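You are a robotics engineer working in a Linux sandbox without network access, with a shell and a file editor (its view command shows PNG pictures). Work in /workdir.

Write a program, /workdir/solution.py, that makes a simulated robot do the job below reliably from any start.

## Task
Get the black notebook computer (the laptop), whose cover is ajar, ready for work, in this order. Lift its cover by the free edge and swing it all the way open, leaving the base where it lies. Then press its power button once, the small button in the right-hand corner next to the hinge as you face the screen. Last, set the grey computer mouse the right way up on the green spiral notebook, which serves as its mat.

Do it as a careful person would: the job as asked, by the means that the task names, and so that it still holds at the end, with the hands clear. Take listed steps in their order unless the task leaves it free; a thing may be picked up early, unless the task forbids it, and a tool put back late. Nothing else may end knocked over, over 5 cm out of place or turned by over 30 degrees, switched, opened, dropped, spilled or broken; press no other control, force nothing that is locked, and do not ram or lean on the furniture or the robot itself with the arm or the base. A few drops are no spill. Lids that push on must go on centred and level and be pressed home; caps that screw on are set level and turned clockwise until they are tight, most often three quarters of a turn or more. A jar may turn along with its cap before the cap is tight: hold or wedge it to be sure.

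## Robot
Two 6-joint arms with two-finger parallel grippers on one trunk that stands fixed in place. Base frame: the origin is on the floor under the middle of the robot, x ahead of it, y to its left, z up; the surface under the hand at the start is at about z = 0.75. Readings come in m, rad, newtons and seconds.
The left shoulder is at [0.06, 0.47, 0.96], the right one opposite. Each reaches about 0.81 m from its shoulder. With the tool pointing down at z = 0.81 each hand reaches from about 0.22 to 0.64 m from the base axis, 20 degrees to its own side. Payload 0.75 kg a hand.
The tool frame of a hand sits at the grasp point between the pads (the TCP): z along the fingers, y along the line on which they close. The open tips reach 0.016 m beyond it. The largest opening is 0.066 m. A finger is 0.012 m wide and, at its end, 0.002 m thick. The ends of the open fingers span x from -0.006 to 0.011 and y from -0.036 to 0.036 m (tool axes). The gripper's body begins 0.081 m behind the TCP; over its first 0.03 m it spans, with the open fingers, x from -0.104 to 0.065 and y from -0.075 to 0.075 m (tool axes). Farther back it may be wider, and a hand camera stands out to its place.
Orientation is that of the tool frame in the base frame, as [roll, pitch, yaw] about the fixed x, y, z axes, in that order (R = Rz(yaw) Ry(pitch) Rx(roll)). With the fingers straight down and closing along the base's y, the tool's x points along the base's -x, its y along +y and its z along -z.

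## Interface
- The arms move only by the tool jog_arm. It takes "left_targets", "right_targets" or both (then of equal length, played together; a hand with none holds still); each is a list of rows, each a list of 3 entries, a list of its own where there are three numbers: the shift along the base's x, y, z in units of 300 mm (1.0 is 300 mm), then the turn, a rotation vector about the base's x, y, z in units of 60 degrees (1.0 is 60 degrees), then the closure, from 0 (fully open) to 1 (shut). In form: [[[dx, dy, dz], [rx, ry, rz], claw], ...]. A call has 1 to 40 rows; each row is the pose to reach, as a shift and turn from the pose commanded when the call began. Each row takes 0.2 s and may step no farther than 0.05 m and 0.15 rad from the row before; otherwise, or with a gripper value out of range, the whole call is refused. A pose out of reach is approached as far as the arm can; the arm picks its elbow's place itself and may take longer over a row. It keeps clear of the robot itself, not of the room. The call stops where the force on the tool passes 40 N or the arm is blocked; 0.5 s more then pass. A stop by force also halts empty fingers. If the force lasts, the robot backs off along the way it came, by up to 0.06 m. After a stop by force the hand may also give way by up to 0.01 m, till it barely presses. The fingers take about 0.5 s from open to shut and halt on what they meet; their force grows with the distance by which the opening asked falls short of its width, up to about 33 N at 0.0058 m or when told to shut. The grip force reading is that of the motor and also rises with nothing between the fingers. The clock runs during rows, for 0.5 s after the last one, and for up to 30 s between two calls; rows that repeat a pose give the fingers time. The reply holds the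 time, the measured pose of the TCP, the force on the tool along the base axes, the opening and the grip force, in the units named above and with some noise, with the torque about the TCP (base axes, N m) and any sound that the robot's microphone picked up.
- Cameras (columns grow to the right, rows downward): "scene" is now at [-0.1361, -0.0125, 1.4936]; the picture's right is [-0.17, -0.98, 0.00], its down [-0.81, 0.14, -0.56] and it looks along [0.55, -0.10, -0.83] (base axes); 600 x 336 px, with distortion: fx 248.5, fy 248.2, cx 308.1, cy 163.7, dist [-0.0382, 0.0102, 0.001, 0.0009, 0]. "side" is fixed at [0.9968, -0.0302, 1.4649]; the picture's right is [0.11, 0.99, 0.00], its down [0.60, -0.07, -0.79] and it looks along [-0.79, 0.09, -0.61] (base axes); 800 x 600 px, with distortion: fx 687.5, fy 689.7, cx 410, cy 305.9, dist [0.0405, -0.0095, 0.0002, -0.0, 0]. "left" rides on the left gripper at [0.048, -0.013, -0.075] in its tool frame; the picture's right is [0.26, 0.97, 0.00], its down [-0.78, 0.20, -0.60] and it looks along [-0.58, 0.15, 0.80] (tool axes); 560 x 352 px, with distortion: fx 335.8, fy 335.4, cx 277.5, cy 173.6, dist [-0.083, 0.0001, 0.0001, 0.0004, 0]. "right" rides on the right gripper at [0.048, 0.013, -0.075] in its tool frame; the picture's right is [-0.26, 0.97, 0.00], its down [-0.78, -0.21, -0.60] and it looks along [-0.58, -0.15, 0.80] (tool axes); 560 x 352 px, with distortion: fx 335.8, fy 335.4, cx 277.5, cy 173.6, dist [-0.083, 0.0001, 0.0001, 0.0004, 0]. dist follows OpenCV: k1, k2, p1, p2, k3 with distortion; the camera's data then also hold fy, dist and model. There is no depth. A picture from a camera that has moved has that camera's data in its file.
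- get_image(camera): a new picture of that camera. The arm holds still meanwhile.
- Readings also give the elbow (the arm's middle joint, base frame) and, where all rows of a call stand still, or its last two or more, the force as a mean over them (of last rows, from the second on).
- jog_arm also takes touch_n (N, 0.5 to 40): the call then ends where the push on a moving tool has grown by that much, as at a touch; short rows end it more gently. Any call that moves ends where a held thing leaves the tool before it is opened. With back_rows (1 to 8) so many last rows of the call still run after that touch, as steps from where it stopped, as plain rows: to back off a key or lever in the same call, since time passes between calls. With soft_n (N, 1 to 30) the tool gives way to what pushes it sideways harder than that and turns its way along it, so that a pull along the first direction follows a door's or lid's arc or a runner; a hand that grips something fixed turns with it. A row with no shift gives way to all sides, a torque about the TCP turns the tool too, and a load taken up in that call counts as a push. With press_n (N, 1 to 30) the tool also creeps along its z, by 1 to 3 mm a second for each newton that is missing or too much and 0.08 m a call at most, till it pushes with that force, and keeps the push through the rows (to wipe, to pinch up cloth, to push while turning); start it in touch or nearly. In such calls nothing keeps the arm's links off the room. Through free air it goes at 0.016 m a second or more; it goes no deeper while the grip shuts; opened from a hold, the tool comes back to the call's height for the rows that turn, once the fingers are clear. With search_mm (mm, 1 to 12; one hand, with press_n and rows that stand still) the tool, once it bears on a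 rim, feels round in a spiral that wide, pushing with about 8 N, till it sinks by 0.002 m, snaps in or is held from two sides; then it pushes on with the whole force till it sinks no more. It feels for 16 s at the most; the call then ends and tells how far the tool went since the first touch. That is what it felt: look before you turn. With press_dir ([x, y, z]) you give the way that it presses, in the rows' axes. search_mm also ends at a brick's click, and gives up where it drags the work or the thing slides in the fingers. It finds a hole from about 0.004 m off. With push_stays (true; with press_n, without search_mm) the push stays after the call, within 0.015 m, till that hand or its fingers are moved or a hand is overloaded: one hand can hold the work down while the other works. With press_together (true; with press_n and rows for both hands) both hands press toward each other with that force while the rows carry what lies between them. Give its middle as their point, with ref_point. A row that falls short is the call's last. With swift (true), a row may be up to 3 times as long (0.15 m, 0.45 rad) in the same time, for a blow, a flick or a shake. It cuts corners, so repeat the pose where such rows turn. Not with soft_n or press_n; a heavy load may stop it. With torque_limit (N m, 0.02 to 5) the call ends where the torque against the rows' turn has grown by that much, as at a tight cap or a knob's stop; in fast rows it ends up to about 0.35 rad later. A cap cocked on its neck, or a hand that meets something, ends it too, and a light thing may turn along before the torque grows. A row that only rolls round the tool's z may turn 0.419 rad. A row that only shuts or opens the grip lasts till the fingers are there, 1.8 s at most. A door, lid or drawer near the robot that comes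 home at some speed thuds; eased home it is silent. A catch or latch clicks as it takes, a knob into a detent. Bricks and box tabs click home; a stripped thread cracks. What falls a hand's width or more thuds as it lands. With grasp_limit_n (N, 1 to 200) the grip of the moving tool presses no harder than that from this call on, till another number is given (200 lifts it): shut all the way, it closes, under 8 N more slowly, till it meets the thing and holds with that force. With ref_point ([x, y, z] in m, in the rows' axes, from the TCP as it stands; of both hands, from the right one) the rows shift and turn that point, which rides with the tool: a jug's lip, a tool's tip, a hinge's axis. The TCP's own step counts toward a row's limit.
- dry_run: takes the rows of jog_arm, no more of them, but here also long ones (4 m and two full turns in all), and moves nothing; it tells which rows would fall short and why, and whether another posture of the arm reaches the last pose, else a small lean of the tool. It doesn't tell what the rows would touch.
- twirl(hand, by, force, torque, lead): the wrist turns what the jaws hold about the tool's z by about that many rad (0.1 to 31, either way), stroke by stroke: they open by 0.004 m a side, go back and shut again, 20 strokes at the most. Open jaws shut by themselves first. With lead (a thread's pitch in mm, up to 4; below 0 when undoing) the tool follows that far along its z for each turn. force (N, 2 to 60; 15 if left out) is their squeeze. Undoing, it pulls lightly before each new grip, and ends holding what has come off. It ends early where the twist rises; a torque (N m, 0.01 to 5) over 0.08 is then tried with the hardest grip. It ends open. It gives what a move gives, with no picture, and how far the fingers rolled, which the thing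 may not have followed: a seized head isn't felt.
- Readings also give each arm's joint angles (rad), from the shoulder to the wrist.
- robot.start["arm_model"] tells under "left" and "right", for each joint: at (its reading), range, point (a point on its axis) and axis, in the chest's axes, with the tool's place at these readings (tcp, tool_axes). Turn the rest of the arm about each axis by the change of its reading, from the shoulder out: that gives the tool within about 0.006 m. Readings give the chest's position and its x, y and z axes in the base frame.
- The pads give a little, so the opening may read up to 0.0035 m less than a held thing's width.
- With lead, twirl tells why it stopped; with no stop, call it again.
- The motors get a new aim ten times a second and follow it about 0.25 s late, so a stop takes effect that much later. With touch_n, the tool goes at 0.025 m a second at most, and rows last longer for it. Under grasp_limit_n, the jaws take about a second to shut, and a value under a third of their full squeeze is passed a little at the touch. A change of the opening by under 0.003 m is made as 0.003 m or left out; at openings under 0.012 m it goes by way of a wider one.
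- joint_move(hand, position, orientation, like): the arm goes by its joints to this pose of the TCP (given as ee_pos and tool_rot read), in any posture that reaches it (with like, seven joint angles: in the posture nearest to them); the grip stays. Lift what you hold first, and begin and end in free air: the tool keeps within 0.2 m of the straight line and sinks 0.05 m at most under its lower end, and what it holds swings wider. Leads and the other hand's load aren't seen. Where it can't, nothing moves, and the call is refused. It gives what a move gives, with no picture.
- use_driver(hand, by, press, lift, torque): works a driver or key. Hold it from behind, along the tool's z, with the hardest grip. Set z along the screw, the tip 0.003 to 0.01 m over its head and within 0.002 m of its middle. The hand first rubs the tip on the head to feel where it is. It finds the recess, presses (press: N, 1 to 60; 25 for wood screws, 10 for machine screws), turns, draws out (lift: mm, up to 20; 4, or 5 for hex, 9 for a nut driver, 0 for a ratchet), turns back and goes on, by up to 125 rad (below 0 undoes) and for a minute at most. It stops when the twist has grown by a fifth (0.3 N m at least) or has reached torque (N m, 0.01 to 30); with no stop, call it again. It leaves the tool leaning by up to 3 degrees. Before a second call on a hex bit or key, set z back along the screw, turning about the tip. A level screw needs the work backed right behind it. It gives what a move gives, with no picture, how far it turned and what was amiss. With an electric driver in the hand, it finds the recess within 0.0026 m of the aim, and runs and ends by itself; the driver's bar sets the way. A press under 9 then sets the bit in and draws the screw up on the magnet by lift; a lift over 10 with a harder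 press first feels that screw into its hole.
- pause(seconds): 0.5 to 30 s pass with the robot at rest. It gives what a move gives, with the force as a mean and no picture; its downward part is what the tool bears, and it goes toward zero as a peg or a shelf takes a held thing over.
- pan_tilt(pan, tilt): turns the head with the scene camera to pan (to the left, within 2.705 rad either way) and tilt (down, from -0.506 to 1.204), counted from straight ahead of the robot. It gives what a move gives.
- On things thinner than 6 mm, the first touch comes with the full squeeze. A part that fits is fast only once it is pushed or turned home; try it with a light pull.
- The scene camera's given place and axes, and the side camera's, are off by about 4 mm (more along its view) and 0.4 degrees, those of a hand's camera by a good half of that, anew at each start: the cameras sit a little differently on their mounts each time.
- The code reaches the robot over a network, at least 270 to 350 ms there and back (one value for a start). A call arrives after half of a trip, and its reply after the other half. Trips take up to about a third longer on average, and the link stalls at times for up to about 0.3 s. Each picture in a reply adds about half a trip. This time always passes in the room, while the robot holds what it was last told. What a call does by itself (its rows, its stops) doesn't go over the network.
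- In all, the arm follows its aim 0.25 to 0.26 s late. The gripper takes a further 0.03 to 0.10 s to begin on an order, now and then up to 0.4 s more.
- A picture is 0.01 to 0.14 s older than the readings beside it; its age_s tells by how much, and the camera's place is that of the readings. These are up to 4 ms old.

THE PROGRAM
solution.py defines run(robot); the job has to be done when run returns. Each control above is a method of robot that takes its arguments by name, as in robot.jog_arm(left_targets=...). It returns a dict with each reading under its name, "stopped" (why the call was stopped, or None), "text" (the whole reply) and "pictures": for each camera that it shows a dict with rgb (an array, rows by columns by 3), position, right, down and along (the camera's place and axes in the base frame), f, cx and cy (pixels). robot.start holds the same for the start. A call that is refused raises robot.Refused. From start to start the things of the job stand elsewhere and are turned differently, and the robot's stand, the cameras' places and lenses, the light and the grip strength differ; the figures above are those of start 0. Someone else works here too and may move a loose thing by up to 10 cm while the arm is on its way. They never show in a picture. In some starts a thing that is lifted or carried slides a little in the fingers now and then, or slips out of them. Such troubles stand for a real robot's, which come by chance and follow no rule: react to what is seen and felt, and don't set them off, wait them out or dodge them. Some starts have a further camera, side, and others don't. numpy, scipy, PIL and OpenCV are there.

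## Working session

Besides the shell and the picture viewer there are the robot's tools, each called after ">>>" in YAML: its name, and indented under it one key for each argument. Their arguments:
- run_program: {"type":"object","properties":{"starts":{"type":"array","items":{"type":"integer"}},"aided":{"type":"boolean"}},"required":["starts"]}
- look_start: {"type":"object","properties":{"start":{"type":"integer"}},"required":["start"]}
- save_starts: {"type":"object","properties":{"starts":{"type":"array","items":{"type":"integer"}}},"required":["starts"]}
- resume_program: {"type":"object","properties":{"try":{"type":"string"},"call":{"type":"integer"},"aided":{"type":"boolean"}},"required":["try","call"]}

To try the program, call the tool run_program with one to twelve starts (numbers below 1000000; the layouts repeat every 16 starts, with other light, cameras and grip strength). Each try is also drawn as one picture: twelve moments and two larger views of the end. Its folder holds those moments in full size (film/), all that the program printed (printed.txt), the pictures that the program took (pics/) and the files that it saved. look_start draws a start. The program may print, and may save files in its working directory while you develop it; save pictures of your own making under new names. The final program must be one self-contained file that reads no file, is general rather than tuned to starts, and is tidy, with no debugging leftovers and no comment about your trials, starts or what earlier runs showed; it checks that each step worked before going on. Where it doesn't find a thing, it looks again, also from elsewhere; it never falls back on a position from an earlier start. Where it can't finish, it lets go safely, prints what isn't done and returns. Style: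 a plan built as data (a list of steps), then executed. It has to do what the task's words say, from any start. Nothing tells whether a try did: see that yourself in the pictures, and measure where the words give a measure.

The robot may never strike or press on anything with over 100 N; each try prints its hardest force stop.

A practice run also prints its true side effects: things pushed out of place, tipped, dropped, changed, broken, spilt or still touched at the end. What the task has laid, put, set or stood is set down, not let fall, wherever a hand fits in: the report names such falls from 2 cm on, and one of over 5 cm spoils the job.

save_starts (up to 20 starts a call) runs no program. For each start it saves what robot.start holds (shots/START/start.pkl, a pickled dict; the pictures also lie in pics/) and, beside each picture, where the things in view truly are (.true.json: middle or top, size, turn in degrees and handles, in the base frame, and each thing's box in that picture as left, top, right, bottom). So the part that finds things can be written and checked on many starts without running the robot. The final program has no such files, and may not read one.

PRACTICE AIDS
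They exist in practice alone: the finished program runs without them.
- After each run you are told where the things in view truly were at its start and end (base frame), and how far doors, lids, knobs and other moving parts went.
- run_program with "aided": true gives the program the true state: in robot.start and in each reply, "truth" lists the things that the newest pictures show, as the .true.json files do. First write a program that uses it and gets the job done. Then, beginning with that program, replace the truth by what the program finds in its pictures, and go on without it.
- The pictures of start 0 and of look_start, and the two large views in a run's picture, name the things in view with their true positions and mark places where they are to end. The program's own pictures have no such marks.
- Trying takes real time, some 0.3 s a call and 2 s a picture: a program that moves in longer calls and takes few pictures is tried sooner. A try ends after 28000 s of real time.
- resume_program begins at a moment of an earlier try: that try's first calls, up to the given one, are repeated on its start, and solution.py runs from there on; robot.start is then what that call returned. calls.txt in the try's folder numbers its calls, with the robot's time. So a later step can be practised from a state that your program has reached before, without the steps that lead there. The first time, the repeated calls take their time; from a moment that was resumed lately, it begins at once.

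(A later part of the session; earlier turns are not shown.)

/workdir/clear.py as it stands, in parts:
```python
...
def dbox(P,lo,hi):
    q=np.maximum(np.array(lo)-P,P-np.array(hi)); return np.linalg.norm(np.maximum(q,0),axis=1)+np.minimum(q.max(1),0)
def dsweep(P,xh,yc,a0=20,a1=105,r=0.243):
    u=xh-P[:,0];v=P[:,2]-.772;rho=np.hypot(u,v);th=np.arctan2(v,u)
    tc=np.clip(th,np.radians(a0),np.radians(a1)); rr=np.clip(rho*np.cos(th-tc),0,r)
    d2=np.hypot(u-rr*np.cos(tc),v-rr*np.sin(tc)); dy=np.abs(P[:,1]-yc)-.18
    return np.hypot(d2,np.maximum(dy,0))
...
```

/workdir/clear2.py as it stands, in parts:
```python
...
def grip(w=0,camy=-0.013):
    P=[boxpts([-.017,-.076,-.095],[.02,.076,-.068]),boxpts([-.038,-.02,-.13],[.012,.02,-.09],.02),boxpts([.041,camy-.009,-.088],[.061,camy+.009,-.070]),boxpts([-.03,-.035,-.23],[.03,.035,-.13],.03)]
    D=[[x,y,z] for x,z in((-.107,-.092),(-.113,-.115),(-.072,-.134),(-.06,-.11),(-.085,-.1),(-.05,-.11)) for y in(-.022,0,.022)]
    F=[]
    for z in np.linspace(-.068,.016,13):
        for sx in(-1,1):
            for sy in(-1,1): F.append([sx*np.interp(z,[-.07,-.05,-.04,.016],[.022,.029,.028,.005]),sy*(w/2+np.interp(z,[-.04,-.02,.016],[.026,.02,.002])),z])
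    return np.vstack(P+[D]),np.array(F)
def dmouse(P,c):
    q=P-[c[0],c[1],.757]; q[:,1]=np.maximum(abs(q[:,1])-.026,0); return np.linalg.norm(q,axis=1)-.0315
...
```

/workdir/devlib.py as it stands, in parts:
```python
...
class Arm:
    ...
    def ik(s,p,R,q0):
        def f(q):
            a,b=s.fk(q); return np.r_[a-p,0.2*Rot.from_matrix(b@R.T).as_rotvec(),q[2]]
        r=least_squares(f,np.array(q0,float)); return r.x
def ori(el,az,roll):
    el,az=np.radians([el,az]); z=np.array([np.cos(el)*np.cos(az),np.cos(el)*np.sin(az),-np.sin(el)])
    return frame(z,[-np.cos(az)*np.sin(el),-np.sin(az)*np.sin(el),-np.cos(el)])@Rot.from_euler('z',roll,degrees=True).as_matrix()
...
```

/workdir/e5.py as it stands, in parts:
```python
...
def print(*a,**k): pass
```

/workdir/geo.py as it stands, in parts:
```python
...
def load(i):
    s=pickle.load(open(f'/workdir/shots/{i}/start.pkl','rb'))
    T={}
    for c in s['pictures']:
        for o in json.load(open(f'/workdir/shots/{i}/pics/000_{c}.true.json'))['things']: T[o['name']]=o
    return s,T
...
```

```bash
cd /workdir && cat kin.py geo.py show.py mont.py jt.py && cat e5.py
```

```text
from geo import *
from scipy.optimize import least_squares
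class Arm:
    def __init__(s,st,h):
        m=st['arm_model'][h]; s.at=np.array(m['at']); s.rng=np.array(m['range']); c=np.array(st['chest position'])
        s.pt=np.array(m['point'])+c; s.ax=np.array(m['axis']); s.tcp=np.array(m['tcp'])+c; s.R=np.array(m['tool_axes']).T
    def fk(s,q,allp=False):
        R=np.eye(3);t=np.zeros(3);P=[]
        for i in range(7):
            P.append(R@s.pt[i]+t)
            if i==2: continue
            r=Rot.from_rotvec(s.ax[i]*(q[i]-s.at[i])).as_matrix()
            t=t+R@(s.pt[i]-r@s.pt[i]); R=R@r
        return (R@s.tcp+t,R@s.R,np.array(P)) if allp else (R@s.tcp+t,R@s.R)
    def ik(s,p,R,q0=None):
        q0=s.at if q0 is None else q0
        def f(q):
            a,b=s.fk(q); return np.r_[a-p,0.2*Rot.from_matrix(b@R.T).as_rotvec(),q[2]]
        r=least_squares(f,q0); return r.x,np.linalg.norm(r.fun)
def frame(z,x):
    z=np.array(z,float);z/=np.linalg.norm(z);x=np.array(x,float);x=x-z*(x@z);x/=np.linalg.norm(x);return np.array([x,np.cross(z,x),z]).T
import numpy as np, cv2, pickle, json
from scipy.spatial.transform import Rotation as Rot
class Cam:
    def __init__(s,p):
        s.rgb=p.get('rgb'); s.pos=np.array(p['position'],float)
        R=np.array([p['right'],p['down'],p['along']],float).T
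        u,_,v=np.linalg.svd(R); s.R=u@v
        s.K=np.array([[p['f'],0,p['cx']],[0,p.get('fy',p['f']),p['cy']],[0,0,1.]]); s.d=np.array(p.get('dist',[0]*5),float)
    def proj(s,P):
        P=(np.asarray(P,float).reshape(-1,3)-s.pos)@s.R
        return cv2.projectPoints(P,np.zeros(3),np.zeros(3),s.K,s.d)[0].reshape(-1,2)
    def rays(s,uv):
        n=cv2.undistortPoints(np.asarray(uv,float).reshape(-1,1,2),s.K,s.d).reshape(-1,2)
        r=np.c_[n,np.ones(len(n))]@s.R.T
        return r/np.linalg.norm(r,axis=1)[:,None]
    def onz(s,uv,z):
        r=s.rays(uv); return s.pos+r*((z-s.pos[2])/r[:,2])[:,None]
def load(i):
    s=pickle.load(open(f'/workdir/shots/{i}/start.pkl','rb'))
    T={}
    for c in s['pictures']:
        for o in json.load(open(f'/workdir/shots/{i}/pics/000_{c}.true.json'))['things']: T[o['name']]=o
    return s,T
def tri(cams,uvs):
    A=np.zeros((3,3));b=np.zeros(3)
    for c,uv in zip(cams,uvs):
        r=c.rays(uv)[0];M=np.eye(3)-np.outer(r,r);A+=M;b+=M@c.pos
    return np.linalg.solve(A,b)
import sys,pickle
from mont import *
# usage: show.py run cols width idx[:x0,y0,x1,y1]...
L=pickle.load(open(f'runs/{sys.argv[1]}/log.pkl','rb')); cols=int(sys.argv[2]); W=int(sys.argv[3])
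ims=[];lab=[]
for a in sys.argv[4:]:
    i=int(a.split(':')[0])
    for c,p in L[i][1]['pictures'].items():
        im=p['rgb']
        if ':' in a:
            x0,y0,x1,y1=map(int,a.split(':')[1].split(',')); im=im[y0:y1,x0:x1]
        ims.append(cv2.resize(gam(im,0.55),(W,int(W*im.shape[0]/im.shape[1])),interpolation=cv2.INTER_AREA if W<im.shape[1] else cv2.INTER_CUBIC));lab.append(f'{i} {L[i][0]}')
save('tmp/a.png',mont(ims,cols,lab))
import pickle,sys,numpy as np,cv2
def mont(ims,cols,labels=None):
    h=max(i.shape[0] for i in ims); w=max(i.shape[1] for i in ims)
    rows=(len(ims)+cols-1)//cols
    M=np.zeros((rows*h,cols*w,3),np.uint8)
    for k,i in enumerate(ims):
        if i.ndim==2: i=np.dstack([i]*3)
        i=np.ascontiguousarray(i).copy()
        if labels: cv2.putText(i,str(labels[k]),(4,16),0,0.55,(255,255,0),2)
        M[k//cols*h:k//cols*h+i.shape[0],k%cols*w:k%cols*w+i.shape[1]]=i
    return M
def save(p,rgb): cv2.imwrite(p,rgb[...,::-1])
def gam(rgb,g=0.6): return (255*(rgb/255.)**g).astype(np.uint8)
from kin import *
np.set_printoptions(precision=2,suppress=True,linewidth=200)
def jac(A,q):
    p,R=A.fk(q);J=np.zeros((6,7))
    for i in range(7):
        d=np.zeros(7);d[i]=1e-5;a,b=A.fk(q+d);J[:,i]=np.r_[a-p,Rot.from_matrix(b@R.T).as_rotvec()-Rot.from_matrix(R@R.T).as_rotvec()]/1e-5
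    return J
def tau(A,r,h): q=np.array(r[h+'_joint angles']); return jac(A,q).T@np.r_[r[h+'_contact_force'],r[h+'_wrist_torque']]
if __name__=='__main__':
    L=pickle.load(open('runs/003_start5/log.pkl','rb')); s=L[0][1]; A=Arm(s,'right')
    mv=[[150,-270,-200]]+[[0,0,0]]*5+[[0,0,-50],[0,0,0]]+[[0,0,-3]]*5+[[0,0,3]]*7+[[2,0,0]]*5+[[-2,0,0]]*6+[[0,2,0]]*5+[[0,-2,0]]*6+[[0,0,40],[0,0,-40],[40,0,0],[-40,0,0]]
    c=np.array(s['right_ee_pos']);R=np.diag([-1.,1,-1]);E=[];T=[]
    for k,m in enumerate(mv):
        c=c+np.array(m)/1000; r=L[k+1][1]; q=np.array(r['right_joint angles']); qc,_=A.ik(c,R,q); E.append((q-qc)*1000);T.append(tau(A,r,'right'))
    E=np.array(E);T=np.array(T)
    for i in (0,1,3,4,5,6):
        p=np.polyfit(T[:,i],E[:,i],1); print(i,'kp',round(1000/p[0]),'res',np.std(E[:,i]-np.polyval(p,T[:,i])).round(2),'E',E[:,i].min().round(1),E[:,i].max().round(1),'T',T[:,i].min().round(2),T[:,i].max().round(2))
    for run in ('005_start5','005_start4'):
      L=pickle.load(open(f'runs/{run}/log.pkl','rb')); A=Arm(L[0][1],'right')
      for k in (0,1,3,7,8,9,13,15,17,19): print(k,tau(A,L[k][1],'right'),(np.array(L[k][1]['right_joint angles'])-L[k-1][1]['right_joint angles']))
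def main(d):
    T=d.truth(); piv=np.array(T['laptop lid']['pivot']); h='right'; R=np.diag([-1.,1,-1])
    p=on(piv,20,.22)+[0,-.15-piv[1]-.0,.016+.007]
    d.go(h,p+[0,0,.06],R,1); d.go(h,p+[0,0,.02],R,1,step=.01); d.go(h,p+[0,0,.012],R,1,step=.01,hold=2)
    out=[]; a0=d.truth()['laptop lid']['now']
    for k in range(14):
        out.append((d.last[h+'_contact_force'][2],d.truth()['laptop lid']['now']))
        if out[-1][1]<a0-3 or d.last['stopped']: break
        d.go(h,d.pose(h)[0]+[-.001,0,-.005],step=.005,hold=2)
    __builtins__['print'](out) if isinstance(__builtins__,dict) else __builtins__.print(out)
def print(*a,**k): pass
```

View /workdir/start0/pics/000_side.png

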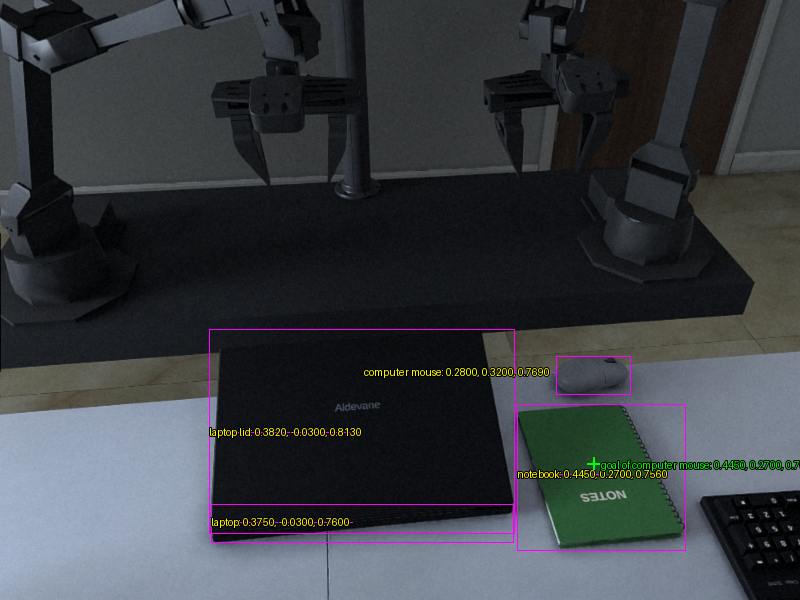

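```bash
cd /workdir && ls runs && cut -c1-230 runs/007_start0/printed.txt | head -70
```

```text
002_start5
003_start5
004_start5
005_start0
005_start12
005_start4
005_start5
006_start5
007_start0
008_start0
008_start1
008_start12
008_start13
008_start16
008_start2
008_start21
008_start3
008_start32
008_start4
008_start5
008_start7
   q [ 0.08  0.31 -0.    2.34  1.19  1.24 -2.16]
1 r_over t=4.5 n=19 pos [ 0.3005 -0.2752  0.8742] err [-2.9 -1.2  1.7] [0.5 2.3 1.3] F [12.8, 0.9, -8.5] w 0.0162 0.0  
   q [0.079, 0.325, 0.0, 2.321, 1.159, 1.278, -2.126]
2 r_low t=5.9 n=3 pos [ 0.302  -0.2559  0.8027] err [-1.4 -1.9  8.2] [ 0.4 -0.7 -0.5] F [-8.4, -4.0, 8.9] w 0.0162 0.1  
3 r_in t=7.9 n=6 pos [ 0.3028 -0.2041  0.7899] err [-0.6 -0.1 -2.6] [-0.2 -0.5  0.1] F [-8.7, -4.4, 8.3] w 0.0162 0.2  
4 dn t=9.3 n=3 pos [ 0.3037 -0.2037  0.7842] err [0.3 0.3 0.3] [-0.1  0.  -0.1] F [-9.2, -2.2, 11.0] w 0.0161 0.0  
5 dn t=10.7 n=3 pos [ 0.3055 -0.2025  0.7838] err [2.1 1.5 5.6] [ 0.6 -0.2 -0. ] F [-10.2, -3.8, 19.3] w 0.0153 0.1  
      lid 19.9 [0. 0. 0.] 0.0 tilt 0 L [3.1, -2.8, 2.3] R [-10.2, -3.8, 19.3] 1.1148 0.7838
   q [ 1.38  0.38  0.    1.66 -1.1   0.8   0.33]
6 l_over t=14.5 n=15 pos [ 0.2863 -0.0214  0.9639] err [-0.1  3.1  2.8] [0.2 1.3 0.3] F [-0.3, -3.4, 4.8] w 0.066 0.1  
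   q [1.374, 0.365, 0.0, 1.658, -1.058, 0.805, 0.3]
8 l_front t=17.1 n=6 pos [ 0.2626 -0.0258  0.8882] err [ 1.  -1.3  1. ] [-0.1 -0.3 -0.7] F [0.9, -3.3, 4.3] w 0.066 0.0  
10 l_in t=19.3 n=5 pos [ 0.2787 -0.0243  0.854 ] err [-3.   0.2 -0.9] [ 0.2 -0.1 -0.6] F [-0.9, 0.2, 5.7] w 0.066 0.0  
11 pinch t=23.9 n=1 pos [ 0.278  -0.0233  0.8515] err [-0.7  1.  -2.5] [ 0.4  0.3 -0. ] F [-2.0, 6.5, 4.2] w 0.0117 9.7  
      lid 19.7 [1. 0. 0.] 0.0 tilt 0 L [-2.0, 6.5, 4.2] R [-9.9, -2.6, 17.7] 0.8515 0.7837
12 pre t=25.3 n=3 pos [ 0.2779 -0.0232  0.8513] err [-0.1  0.1 -8.2] [ 0.7 -0.2 -0.3] F [0.5, 2.3, -1.9] w 0.0118 9.6  
13 pre t=26.7 n=3 pos [ 0.2777 -0.0228  0.851 ] err [-0.2  0.4 -8.3] [ 0.8  0.  -0.3] F [3.6, -5.4, -8.7] w 0.0119 10.8  
14 pre t=28.1 n=3 pos [ 0.2769 -0.0208  0.8511] err [-0.8  2.  -7.9] [0.7 0.6 0.3] F [4.2, -9.0, -13.2] w 0.0121 11.6  
15 pre t=29.5 n=3 pos [ 0.2761 -0.019   0.8512] err [-0.8  1.8 -7.9] [1.  0.4 0.1] F [3.5, -4.9, -17.3] w 0.0123 12.0  
16 pre t=30.9 n=3 pos [ 0.2753 -0.0169  0.8517] err [-0.8  2.1 -7.5] [0.6 0.5 0.3] F [2.3, -8.4, -22.8] w 0.0125 12.5  
17 pre t=32.3 n=3 pos [ 0.2749 -0.0149  0.852 ] err [-0.4  2.  -7.7] [0.9 0.2 0.1] F [4.4, -9.1, -27.0] w 0.0125 12.1  
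18 pre t=33.7 n=3 pos [ 0.2749 -0.0148  0.8528] err [ 0.   0.1 -7.2] [ 0.8  0.2 -0.1] F [3.5, -11.2, -31.3] w 0.0125 12.6  
19 pre t=35.6 n=3 pos [ 0.2747 -0.0142  0.8536] err [-0.2  0.6 -7.2] [0.7 0.3 0.3] F [4.9, -17.2, -34.8] w 0.0125 9.8  
      lid 20.3 [-1.  4.  0.] 0.02 tilt 0 L [4.9, -17.2, -34.8] R [-7.2, -1.5, 14.5] 0.8536 0.7839
20 arc26 t=38.1 n=6 pos [ 0.2842 -0.0248  0.8629] err [ -3.6   5.2 -11.4] [2.1 0.3 0.6] F [-3.9, -6.9, -31.9] w 0.0114 8.8  
      lid 22.6 [ 4. -3.  0.] 0.01 tilt 0 L [-3.9, -6.9, -31.9] R [-5.3, -4.5, 12.9] 0.8629 0.7836
21 arc30 t=39.8 n=5 pos [ 0.2878 -0.0298  0.8668] err [ -5.7   0.2 -18.2] [ 1.6 -0.3  0.1] F [0.4, 3.3, -1.1] w 0.0111 8.0 stopped in row 5 (left hand): the arm was blocked; the commanded pose is now the measured one 
      lid 23.7 [ 6. -6.  0.] 0.01 tilt 0 L [0.4, 3.3, -1.1] R [-3.6, -0.8, 2.5] 0.8668 0.7838
22 arc31 t=41.5 n=5 pos [ 0.2877 -0.0293  0.8672] err [ -8.4   0.7 -22.2] [ 1.9  0.6 -0.4] F [-2.1, -11.7, -12.3] w 0.0116 9.1  
      lid 23.7 [ 6. -6.  0.] 0.01 tilt 0 L [-2.1, -11.7, -12.3] R [-4.3, -1.2, 2.0] 0.8672 0.7838
23 arc31 t=43.4 n=5 pos [ 0.2938 -0.0253  0.8678] err [ -2.5   4.7 -21.8] [ 2.4  1.3 -0. ] F [-2.7, -8.9, -23.9] w 0.0118 10.5  
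      lid 23.8 [12. -6.  0.] 0.03 tilt 0 L [-2.7, -8.9, -23.9] R [-3.6, -0.5, 0.7] 0.8678 0.7839
24 arc32 t=45.4 n=6 pos [ 0.2987 -0.0275  0.873 ] err [  0.8   2.5 -19.4] [2.  0.7 0.2] F [-0.6, -16.1, -30.7] w 0.0112 8.1  
      lid 25.1 [15. -7.  0.] 0.02 tilt 0 L [-0.6, -16.1, -30.7] R [-2.9, -1.0, 3.6] 0.873 0.7839
25 arc33 t=47.1 n=6 pos [ 0.3011 -0.0297  0.8758] err [ -0.7   0.3 -22.6] [2.  0.5 0.2] F [2.3, -1.0, -2.0] w 0.011 7.2 stopped in row 5 (left hand): the arm was blocked; the commanded pose is now the measured one 
      lid 26.0 [16. -8.  0.] 0.02 tilt 0 L [2.3, -1.0, -2.0] R [-2.1, -1.5, 0.6] 0.8758 0.7839
26 arc34 t=49.1 n=6 pos [ 0.3006 -0.0288  0.8761] err [ -3.3   1.2 -25.4] [2.3 0.6 0.1] F [4.1, -23.7, -15.0] w 0.0111 10.9  
      lid 26.1 [15. -8.  0.] 0.02 tilt 0 L [4.1, -23.7, -15.0] R [-2.1, -0.8, 0.7] 0.8761 0.7839
27 arc34 t=51.1 n=6 pos [ 0.3004 -0.0269  0.8766] err [ -3.5   3.1 -25. ] [ 2.8  1.  -0.3] F [1.7, -19.4, -25.9] w 0.0112 10.9  
      lid 26.1 [15. -7.  0.] 0.03 tilt 0 L [1.7, -19.4, -25.9] R [-2.6, -0.9, 1.0] 0.8766 0.7839
28 arc35 t=53.1 n=6 pos [ 0.3007 -0.027   0.8768] err [ -3.4   3.  -25.1] [ 2.8  1.  -0.3] F [-1.0, 4.9, -2.4] w 0.0112 10.9 stopped in row 6 (left hand): the force on the tool passed its limit at 40 N (the readings are from after
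      lid 26.3 [15. -7.  0.] 0.03 tilt 0 L [-1.0, 4.9, -2.4] R [-1.3, -1.1, 0.7] 0.8768 0.7839
29 arc35 t=55.2 n=6 pos [ 0.3009 -0.0271  0.877 ] err [ -3.4   2.9 -25.1] [ 2.4  1.1 -0.1] F [0.1, -7.0, -13.4] w 0.0111 10.5  
      lid 26.3 [15. -7.  0.] 0.03 tilt 0 L [0.1, -7.0, -13.4] R [-2.1, -0.8, -0.6] 0.877 0.7839
30 arc35 t=57.2 n=6 pos [ 0.3011 -0.0273  0.8773] err [ -3.4   2.7 -25.1] [ 2.5  1.  -0. ] F [1.5, -10.1, -26.2] w 0.0111 10.6  
      lid 26.3 [16. -7.  0.] 0.03 tilt 0 L [1.5, -10.1, -26.2] R [-1.7, -0.7, 0.2] 0.8773 0.7839
31 arc35 t=59.7 n=6 pos [ 0.3031 -0.0288  0.8801] err [ -1.6   1.2 -22.6] [ 2.5  0.8 -0.2] F [-1.2, 7.0, -1.8] w 0.0108 9.6 stopped in row 6 (left hand): the arm was blocked; the commanded pose is now the measured one 
32 unload t=60.7 n=1 pos [ 0.3044 -0.0306  0.8797] err [ 1.3 -1.8 14.6] [-1.2 -0.6  0.4] F [-2.7, -0.6, 10.0] w 0.0108 8.9  
      lid 27.1 [17. -9.  0.] 0.02 tilt 0 L [-2.7, -0.6, 10.0] R [-2.9, -0.5, 0.1] 0.8797 0.7839
33 open t=62.0 n=1 pos [ 0.3035 -0.0306  0.8748] err [-0.9  0.  -4.9] [-0.2  0.2  0. ] F [0.4, -5.5, 5.0] w 0.0525 0.0  
      lid 27.1 [17. -9.  0.] 0.02 tilt 0 L [0.4, -5.5, 5.0] R [-2.6, -0.7, -0.1] 0.8748 0.7839
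34 out t=64.2 n=7 pos [ 0.2641 -0.0269  0.9066] err [  0.5   3.1 -24.6] [ 2.6  0.8 -0.3] F [2.3, -2.7, -8.8] w 0.0525 0.1  
      lid 27.1 [17. -9.  0.] 0.02 tilt 0 L [2.3, -2.7, -8.8] R [-2.5, -1.0, 1.2] 0.9066 0.7839
35 away t=66.0 n=5 pos [0.1854 0.0874 0.9225] err [ 1.3 -5.7 15.9] [-1.1 -0.4  0.1] F [1.8, -14.4, -3.9] w 0.0525 0.1  
36 r_off t=69.0 n=11 pos [ 0.3028 -0.2724  0.9755] err [-0.6  1.6 -7. ] [-0.1  1.3  0.1] F [-2.3, 1.5, -9.6] w 0.0162 0.0  
   q [ 0.92  0.25  0.    1.89  0.34  0.77 -2.43]
37 l_over2 t=72.8 n=14 pos [0.2797 0.0992 0.894 ] err [-5.8  3.7  7. ] [0.  1.9 0.6] F [-9.9, 11.7, -0.5] w 0.0 13.4  
   q [0.918, 0.227, 0.0, 1.895, 0.356, 0.805, -2.429]
38 l_low t=74.5 n=4 pos [0.2849 0.0772 0.8057] err [-0.6  1.7  3.7] [-0.   0.6  0.2] F [-10.8, 15.8, 11.5] w 0.0 13.4  
39 dn t=76.0 n=3 pos [0.2852 0.0753 0.7994] err [-0.3 -0.2 -0.3] [-0.1  0.2  0.3] F [-11.7, 15.0, 11.1] w 0.0 13.1  
40 dn t=77.4 n=3 pos [0.2857 0.0744 0.7952] err [ 0.2 -1.1  1.8] [-0.2 -0.1  0.2] F [-9.2, 10.7, 12.2] w 0.0 13.6  
41 dn t=78.8 n=3 pos [0.2841 0.0747 0.7888] err [-1.4 -0.8 -0.4] [ 0.2  0.  -0.3] F [-12.1, 12.1, 11.9] w 0.0 12.9  
42 dn t=80.2 n=3 pos [0.2853 0.0735 0.7832] err [-0.2 -2.   0.4] [-0.4  0.  -0.5] F [-7.2, 5.9, 11.5] w 0.0 12.8  
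43 dn t=81.6 n=3 pos [0.2868 0.0732 0.7779] err [ 1.3 -2.3  0.7] [-0.4 -0.3  0. ] F [-4.4, 2.2, 12.3] w 0.0 13.1  
44 dn t=83.2 n=3 pos [0.2865 0.0734 0.774 ] err [ 1.  -2.1  2.1] [-0.2 -0.5 -0.2] F [-3.7, -0.1, 11.2] w 0.0 13.2  
45 dn t=84.6 n=3 pos [0.2865 0.0743 0.7694] err [ 1.  -1.2  1.4] [-0.1 -0.5 -0.3] F [0.0, -6.4, 11.1] w 0.0 13.0  
46 dn t=86.0 n=3 pos [0.2864 0.074  0.7683] err [ 0.9 -1.5  4.9] [-0.6 -0.2 -0.5] F [-2.5, -1.3, 17.9] w 0.0 13.0  
47 dn t=87.2 n=2 pos [0.2866 0.0739 0.7682] err [ 0.2 -0.1  3.6] [-0.1  0.1  0.1] F [-5.6, 3.9, 26.1] w 0.0 13.3  
      lid 4.7 [ 37. -37.   0.] 0.09 tilt 0 L [-5.6, 3.9, 26.1] R [-1.6, 1.3, -10.3] 0.7682 0.9765
   q [ 1.45  0.33 -0.    1.82 -0.99  0.93  0.41]
```

```bash
cd /workdir && cat clear.py clear5.py | head -120
```

```text
from kin import *
import itertools
def boxpts(lo,hi,s=0.012):
    g=[np.linspace(a,b,max(2,int((b-a)/s)+1)) for a,b in zip(lo,hi)]
    P=np.array(list(itertools.product(*g))); on=((P==lo)|(P==hi)).sum(1)>=2
    return P[on]
def grip(w=0,camy=-0.013):
    P=[boxpts([-.035,-.075,-.108],[.035,.075,-.081]),boxpts([-.11,-.023,-.14],[-.035,.023,-.1]),boxpts([.035,camy-.015,-.095],[.065,camy+.015,-.065]),boxpts([-.035,-.03,-.23],[.03,.03,-.11],.03)]
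    F=[]
    for z in np.linspace(-.08,.016,13):
        f=np.clip((.016-z)/.066,0,1)
        for sx in(-1,1):
            for sy in(-1,1): F.append([sx*(.005+.025*f),sy*(w/2+.002+.023*f),z])
    return np.vstack(P),np.array(F)
def dbox(P,lo,hi):
    q=np.maximum(np.array(lo)-P,P-np.array(hi)); return np.linalg.norm(np.maximum(q,0),axis=1)+np.minimum(q.max(1),0)
def dsweep(P,xh,yc,a0=20,a1=105,r=0.243):
    u=xh-P[:,0];v=P[:,2]-.772;rho=np.hypot(u,v);th=np.arctan2(v,u)
    tc=np.clip(th,np.radians(a0),np.radians(a1)); rr=np.clip(rho*np.cos(th-tc),0,r)
    d2=np.hypot(u-rr*np.cos(tc),v-rr*np.sin(tc)); dy=np.abs(P[:,1]-yc)-.18
    return np.hypot(d2,np.maximum(dy,0))
def ori(el,az,roll):
    el,az=np.radians([el,az]); z=np.array([np.cos(el)*np.cos(az),np.cos(el)*np.sin(az),-np.sin(el)])
    return frame(z,[0,0,-1])@Rot.from_euler('z',roll,degrees=True).as_matrix()
if __name__=='__main__':
  B,F=grip(); G=np.vstack([B,F])
  for xh in (.444,.494):
   for ox,oy in((.025,.025),(.02,.03)):
    res=[]
    for el in range(25,80,5):
      for az in range(-130,1,10):
        for roll in range(-180,180,15):
            R=ori(el,az,roll); tip=np.array([xh-.241+ox,-.13+.18-oy,.771]); P=(G-[0,0,.016])@R.T+tip
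            c=[dsweep(P,xh,-.13).min(),dbox(P,[-.3,-1,.77],[.18,1,.835]).min(),dbox(P,[.2,.05+.025,.7],[1,1,.79]).min(),P[:len(B),2].min()-.771]
            res.append((min(c),el,az,roll,np.round(c,3)))
    res.sort(key=lambda r:-r[0]); print(xh,ox,oy)
    for r in res[:7]: print('  ',r[1:])
from clear4 import *
from scipy.spatial import cKDTree
def hook(side,xh,y,th,pitch,psi,flip,w=.066,depth=.022):
    p=np.radians(pitch);s=np.radians(psi); z0=np.array([np.cos(p),0,-np.sin(p)]); n=np.array([np.sin(p),0,np.cos(p)])
    z=z0*np.cos(s)+np.array([0,-side,0])*np.sin(s); yv=n*flip; R=np.array([np.cross(yv,z),yv,z]).T
    t=np.radians(th); e=np.array([xh-.2363*np.cos(t),y,.772+.2363*np.sin(t)])
    return e+n*(w/2+.001)+z0*depth-z*.016,R
def cloud(side,p,R,w):
    B,F=GB[side]; F=F.copy(); F[:,1]+=np.sign(F[:,1])*w/2
    return np.vstack([B,F])@R.T+p
if __name__=='__main__':
 for th0 in (45,55):
  for xh in (.444,):
   for flip in (1,-1):
    O=cKDTree(np.vstack([cloud(-1,*hook(-1,xh,0,th,pi,20,flip,depth=dp),.066) for th,pi,dp in((th0,50,-.03),(th0,50,.022),(th0+15,55,.022),(th0+30,55,.022))]))
    def c2(v,pose=False):
        R=ori(v[0],-v[1],v[2]); p=np.array([xh-.241+.03,.10,.773])-R[:,2]*.016
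        if pose: return p+[0,-.13,0],R
        P=cloud(1,p,R,0); d=dsweep(P,xh,0,th0)
        return 1000*np.array([d.min()-1e-4*(d<1e-6).sum(),dbox(P,[-.3,-1,.77],[.18,1,.835]).min(),P[:-52,2].min()-.773,min(dmouse(P,[xh-.241+a,.28]).min() for a in(.022,.043)),O.query(P)[0].min()-.02])
    for lo,hi in ((-180,-60),(-60,60),(60,180)):
        r=de(lambda v:-c2(v).min(),[(35,89),(0,120),(lo,hi)],seed=0,maxiter=20,popsize=10,polish=False)
        print(th0,xh,flip,r.x.round(0),c2(r.x).round(0),L.ik(*c2(r.x,True),np.array([1,.3,0,2,0,.5,0]))[0])
 for xh,y in ((0.444,-0.13),(0.544,-0.13),(0.494,-0.03),(0.544,-0.03)):
  q=None
  for th,pi in ((20,35),(55,45)):
    p,R=hook(1,xh,y,th,pi,35,-1); q,e=L.ik(p,R,q); P=cloud(1,p,R,.066);print('L',xh,y,th,q,round(e,4),R[:,0],dbox(P,[-.3,-1,.77],[.18,1,.835]).min().round(3),dsweep(P[:-52],xh,y,th,th).min().round(3))
  q=None
  for th,pi in ((55,45),(105,55)):
    p,R=hook(-1,xh,y,th,pi,30,1); q,e=A.ik(p,R,q); P=cloud(-1,p,R,.066);print('R',xh,y,th,q,round(e,4),R[:,0],dsweep(P[:-52],xh,y,th,th).min().round(3))
```

```bash
cd /workdir && python3 jt.py | head -6; cut -c1-200 runs/005_start0/printed.txt | head -50; python3 - <<'E'
import pickle,numpy as np
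np.set_printoptions(precision=3,suppress=True,linewidth=200)
s=pickle.load(open('shots/0/start.pkl','rb'))
for k,v in s['arm_model']['right'].items(): print(k,np.array(v))
E
```

```text
0 kp 215 res 1.91 E -10.2 0.0 T -0.52 0.72
1 kp 208 res 10.26 E -21.4 16.1 T -2.65 3.3
3 kp 424 res 3.09 E -7.2 16.5 T -5.43 5.35
4 kp 30035 res 0.01 E 8.7 8.8 T -0.18 0.47
5 kp -695 res 5.28 E 8.7 29.1 T -3.12 2.8
6 kp 18 res 2.27 E -14.3 -3.1 T -0.06 0.11
1 pre t=4.3 n=18 pos [ 0.2508 -0.033   0.8892] err [ 0.6 -3.   8.3] [ 0.1  1.4 -0. ] F [0.2, 4.6, 5.5] w 0.066 0.0  
2 front t=5.3 n=1 pos [ 0.2534 -0.032   0.8748] err [-0.8 -2.  -2.5] [-0.4  0.1  0.3] F [-0.1, -4.7, 5.7] w 0.066 0.1  
3 in t=7.0 n=4 pos [ 0.2877 -0.0309  0.8611] err [-2.9 -0.9 -3. ] [-0.4  0.2  0.2] F [-2.6, -15.7, 4.2] w 0.066 0.2  
   th 15.7 r 239 lid 19.9 [0. 0. 0.] 0 [-2.6, -15.7, 4.2]
   th 16.2 r 234 lid 19.9 [0. 0. 0.] 0 [-1.4, -9.2, -2.2]
   th 17.4 r 233 lid 19.9 [0. 0. 0.] 0 [-0.5, -3.1, -7.8]
   th 20.0 r 236 lid 19.9 [0. 0. 0.] 0 [-1.0, 4.0, -10.2]
   th 20.1 r 236 lid 20.0 [ 1. -1.  0.] 0 [-2.7, 5.6, -17.6]
   th 25.6 r 234 lid 20.0 [ 4. -1.  1.] 5 [-3.2, -2.3, -20.3]
   th 32.4 r 233 lid 20.1 [7. 0. 1.] 11 [-0.3, 0.3, -24.5]
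at [1.059 0.378 0.    0.867 0.    1.912 1.057]
range [[-3.054  3.054]
 [-1.815  1.222]
 [ 0.     0.   ]
 [ 0.035  3.107]
 [-3.054  3.054]
 [-1.833  2.199]
 [-3.054  3.054]]
point [[ 0.06  -0.47  -0.048]
 [ 0.06  -0.47   0.   ]
 [ 0.06  -0.47   0.   ]
 [ 0.141 -0.325  0.257]
 [ 0.234 -0.16   0.321]
 [ 0.281 -0.078  0.353]
 [ 0.28  -0.079  0.248]]
axis [[ 0.     0.     1.   ]
 [-0.872  0.49   0.   ]
 [ 0.     0.     0.   ]
 [-0.872  0.49   0.   ]
 [ 0.464  0.826  0.321]
 [-0.872  0.49  -0.   ]
 [-0.007 -0.013 -1.   ]]
slides [False False False False False False False]
tcp [ 0.279 -0.08   0.153]
tool_axes [[-1.    -0.001  0.007]
 [-0.001  1.    -0.013]
 [-0.007 -0.013 -1.   ]]
```

```bash
cd /workdir && cat clear2.py | head -40; cat clear4.py | head -40; python3 - <<'E'
from geo import *
for i in range(16):
    s,T=load(i); p=np.array(T['laptop lid']['pivot']); c=p+[-.241,.18,0]
    m=T['computer mouse']; n=T['notebook']
    if i==0: print(m,n,T.keys())
    print(i,p[:2],'mouse',np.round((np.array(m['middle'])-c)[:2]*1000),m.get('turn'),'nb',np.round((np.array(n['middle'])-c)[:2]*1000),n.get('turn'))
E
```

```text
from clear import *
def grip(w=0,camy=-0.013):
    P=[boxpts([-.017,-.076,-.095],[.02,.076,-.068]),boxpts([-.038,-.02,-.13],[.012,.02,-.09],.02),boxpts([.041,camy-.009,-.088],[.061,camy+.009,-.070]),boxpts([-.03,-.035,-.23],[.03,.035,-.13],.03)]
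    D=[[x,y,z] for x,z in((-.107,-.092),(-.113,-.115),(-.072,-.134),(-.06,-.11),(-.085,-.1),(-.05,-.11)) for y in(-.022,0,.022)]
    F=[]
    for z in np.linspace(-.068,.016,13):
        for sx in(-1,1):
            for sy in(-1,1): F.append([sx*np.interp(z,[-.07,-.05,-.04,.016],[.022,.029,.028,.005]),sy*(w/2+np.interp(z,[-.04,-.02,.016],[.026,.02,.002])),z])
    return np.vstack(P+[D]),np.array(F)
def dmouse(P,c):
    q=P-[c[0],c[1],.757]; q[:,1]=np.maximum(abs(q[:,1])-.026,0); return np.linalg.norm(q,axis=1)-.0315
if __name__=='__main__':
  B,F=grip(); G=np.vstack([B,F])
  for xh in (.444,.494):
   for ox,oy in((.025,.025),(.018,.018),(.013,.013),(.04,.015)):
    res=[]
    for el in range(25,80,5):
      for az in range(-130,1,10):
        for roll in range(-180,180,15):
            R=ori(el,az,roll); tip=np.array([xh-.241+ox,-.13+.18-oy,.771]); P=(G-[0,0,.016])@R.T+tip
            c=[dsweep(P,xh,-.13).min(),dbox(P,[-.3,-1,.77],[.18,1,.835]).min(),min(dmouse(P,[xh-.241+a,.15]).min() for a in(.022,.043)),dbox(P,[xh-.16,.07,.7],[1,1,.763]).min(),P[:,2].min()-.75+.01]
            res.append((min(c),el,az,roll,np.round(c,3)))
    res.sort(key=lambda r:-r[0]); print(xh,ox,oy)
    for r in res[:6]: print('  ',r[1:])
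from clear2 import *
from scipy.optimize import differential_evolution as de
np.set_printoptions(precision=2,suppress=True,linewidth=200)
s,T=load(0); A=Arm(s,'right'); L=Arm(s,'left')
GB={1:grip(0,-0.013),-1:grip(0,0.013)}
def clr(v,side,xh,oy,pose=False):
    el,az,roll,w,ox=v; B,F=GB[side]; F=F.copy(); F[:,1]+=np.sign(F[:,1])*w/2000
    R=ori(el,-side*az,roll); k=np.array([0,-np.sign(R[2,1])*w/2000,.016]); tip=np.array([xh-.241+ox/1000,side*(.18-oy),.773])
    if pose: return tip-R@k+[0,-.13,0],R
    P=(np.vstack([B,F])-k)@R.T+tip
    c=[dsweep(P,xh,0).min(),dbox(P,[-.3,-1,.77],[.18,1,.835]).min(),P[:len(B),2].min()-.75]
    if c[0]<1e-6: c[0]=-1e-4*(dsweep(P,xh,0)<1e-6).sum()
    if side>0: c+=[min(dmouse(P,[xh-.241+a,.28]).min() for a in(.022,.043)),dbox(P,[xh-.16,.2,.7],[1,1,.763]).min()]
    return np.array(c)*1000
if __name__=='__main__':
 for side in (-1,1):
  for xh in (.444,.494):
    for lo,hi in ((-180,-60),(-60,0),(0,60),(60,180)):
        r=de(lambda v:-clr(v,side,xh,.02).min(),[(18,60),(30,135),(lo,hi),(0,66),(20,60)],seed=0,maxiter=40,popsize=10,polish=False)
        print(side,xh,r.x.round(0),clr(r.x,side,xh,.02).round(0),(A if side<0 else L).ik(*clr(r.x,side,xh,.02,True),np.array([.2,.3,0,2.3,1.2,1.1,0]))[0])
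{'name': 'computer mouse', 'centre': [0.28, 0.32, 0.769], 'size': [0.063, 0.112, 0.038], 'yaw': 12.0, 'tilt': 0, 'foot_top_z': [0.75, 0.788], 'box': [556, 356, 630, 394]} {'name': 'notebook', 'centre': [0.445, 0.27, 0.756], 'size': [0.155, 0.21, 0.013], 'yaw': -90.0, 'tilt': 0, 'foot_top_z': [0.75, 0.763], 'box': [517, 404, 685, 550]} dict_keys(['laptop lid', 'computer mouse', 'notebook', 'laptop'])Traceback (most recent call last):
  File "<stdin>", line 6, in <module>
KeyError: 'middle'
```

```bash
cd /workdir && nproc && cat > clear6.py <<'E'
from clear2 import *
from scipy.optimize import differential_evolution as de
np.set_printoptions(precision=2,suppress=True,linewidth=200)
LAY=[]
for i in range(16):
    s,T=load(i); p=np.array(T['laptop lid']['pivot']); c=p+[-.241,.18,0]
    m=T['computer mouse']; n=T['notebook']
    LAY.append((p,np.array(m['centre']),m['yaw'],np.array(n['centre']),n['yaw']))
    if __name__=='__main__': print(i,p[:2]*1000,'mouse',np.round((np.array(m['centre'])-c)[:2]*1000),m['yaw'],'nb',np.round((np.array(n['centre'])-c)[:2]*1000),n['yaw'])
s,T=load(0); A=Arm(s,'right'); L=Arm(s,'left')
GB={1:grip(0,-0.013),-1:grip(0,0.013)}
def loc(P,c,yaw):
    a=np.radians(yaw); return (P-[c[0],c[1],0])@np.array([[np.cos(a),-np.sin(a),0],[np.sin(a),np.cos(a),0],[0,0,1]])
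def pose(v,lay):
    el,az,roll,w,ox,oy=v; R=ori(el,az,roll); k=np.array([0,-np.sign(R[2,1])*w/2000,.016]); tip=lay[0]+[-.241+ox/1000,.18-oy/1000,.002]
    return tip-R@k,R,tip
def clr(v,lay,a1,ang=3):
    B,F=GB[1]; F=F.copy(); F[:,1]+=np.sign(F[:,1])*v[3]/2000
    p,R,tip=pose(v,lay); P=np.vstack([B,F])@R.T+p; ex=np.linalg.norm(P-tip,axis=1)*np.radians(ang)
    d=dsweep(P,lay[0][0],lay[0][1],20,a1)
    c=[(d-ex).min()-1e-4*(d<1e-6).sum(),(dbox(P,[-.3,-1,.77],[.18,1,.835])-ex).min(),(P[:,2]-.75-ex).min(),(dmouse(loc(P,lay[1],lay[2]),[0,0])-ex).min(),(dbox(loc(P,lay[3],lay[4]),[-.078,-.105,.7],[.078,.105,.763])-ex).min(),min(v[4],v[5])/1000-.004]
    return np.array(c)*1000
def job(a):
    ls,a1,lo,hi=a
    f=lambda v:np.min([clr(v,LAY[i],a1) for i in ls],0)
    r=de(lambda v:-f(v).min(),[(18,70),(-150,-10),(lo,hi),(0,66),(10,100),(8,25)],seed=0,maxiter=60,popsize=12,polish=False)
    return f"{a} {r.x.round(0)} {f(r.x).round(0)} {L.ik(*pose(r.x,LAY[ls[0]])[:2],np.array([.9,.3,0,2.3,-1.2,1.1,0]))[0]}"
if __name__=='__main__':
    from multiprocessing import Pool
    J=[(ls,a1,lo,hi) for ls in ((12,),(13,),(0,)) for a1 in (36,) for lo,hi in ((-180,-60),(-60,0),(0,60),(60,180))]
    for l in Pool().map(job,J): print(l)
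E
time OMP_NUM_THREADS=1 python3 clear6.py
```

```text
2
0 [493. -30.] mouse [ 28. 170.] 12.0 nb [193. 120.] -90.0
1 [ 494. -130.] mouse [ 40. 222.] 3.0 nb [192. 120.] -90.0
2 [494. -30.] mouse [ 29. 210.] 9.0 nb [192. 120.] -90.0
3 [ 494. -130.] mouse [ 22. 115.] 0.0 nb [192. 120.] -90.0
4 [ 544. -130.] mouse [ 29. 176.] 172.0 nb [192. 120.] -90.0
5 [493. -80.] mouse [ 37. 109.] -176.0 nb [193. 120.] -90.0
6 [494. -80.] mouse [ 26. 107.] 0.0 nb [192. 120.] -90.0
7 [494. -80.] mouse [ 42. 100.] 0.0 nb [253. 123.] -95.0
8 [494. -80.] mouse [ 42. 100.] 0.0 nb [206. 121.] 96.0
9 [494. -80.] mouse [ 30. 124.] 7.0 nb [187. 103.] 90.0
10 [494. -80.] mouse [ 42. 100.] 0.0 nb [209. 115.] -102.0
11 [493. -80.] mouse [ 43. 100.] 0.0 nb [219. 100.] 90.0
12 [ 444. -130.] mouse [ 33. 150.] 14.0 nb [206. 131.] 89.0
13 [ 444. -130.] mouse [ 42. 100.] 0.0 nb [207. 119.] 98.0
14 [493. -80.] mouse [ 25. 112.] -177.0 nb [193. 120.] -90.0
15 [493. -30.] mouse [35. 78.] 1.0 nb [193. 120.] -90.0
((12,), 36, -180, -60) [  41.  -88. -136.    0.   63.    8.] [ 4.  6. 17.  6.  4.  4.] [ 0.93  0.54  0.    2.16  2.16  0.54 -0.28]
((12,), 36, -60, 0) [  31. -130.  -40.   41.   24.   14.] [10. 10. 16. 10. 10. 10.] [ 0.81  0.7   0.    1.89  1.36  1.07 -1.81]
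((12,), 36, 0, 60) [ 41. -69.   7.  65.  70.  14.] [ 9. 13. 20.  9. 23. 10.] [ 0.97  0.52 -0.    2.17 -0.42 -0.43  0.12]
((12,), 36, 60, 180) [  29. -130.  132.   61.   75.    9.] [ 5. 47. 12.  8.  5.  5.] [ 0.72  0.74 -0.    1.78 -1.86 -1.15 -1.61]
((13,), 36, -180, -60) [  44.  -90. -164.    0.   72.    8.] [ 3. 10. 12.  3.  3.  4.] [ 0.9   0.54  0.    2.11 -4.33  0.5   0.37]
((13,), 36, -60, 0) [  34. -103.  -22.    1.  100.   11.] [ 7. 54. 19.  7.  7.  7.] [ 0.74  0.68 -0.    1.95 -1.46 -0.81  1.02]
((13,), 36, 0, 60) [ 37. -77.   0.  64.  95.  12.] [ 8. 47. 17.  8.  9.  8.] [ 0.84  0.6  -0.    2.1  -0.81 -0.57  0.39]
((13,), 36, 60, 180) [  45. -101.  162.    5.  100.    8.] [ 3. 48. 17.  4.  4.  4.] [ 0.81  0.59 -0.    1.95 -4.83  0.61  1.24]
((0,), 36, -180, -60) [  33.  -74. -102.   27.   14.   13.] [ 9.  9.  9. 28. 36.  9.] [ 0.8   0.48 -0.    2.53  2.62  0.89 -1.29]
((0,), 36, -60, 0) [ 33. -89. -44.  64.  36.  21.] [17. 18. 17. 26. 33. 17.] [ 0.71  0.48  0.    2.41 -0.99 -0.85  1.01]
((0,), 36, 0, 60) [ 32. -58.  15.  66.  40.  20.] [16. 16. 16. 16. 25. 16.] [ 0.81  0.51 -0.    2.5  -0.23 -0.89 -0.23]
((0,), 36, 60, 180) [  30. -105.  132.   59.   31.   16.] [13. 12. 14. 13. 15. 12.] [ 0.58  0.54 -0.    2.29 -4.59  0.97  1.19]
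real	0m10.138s
user	0m17.612s
sys	0m0.104s
```

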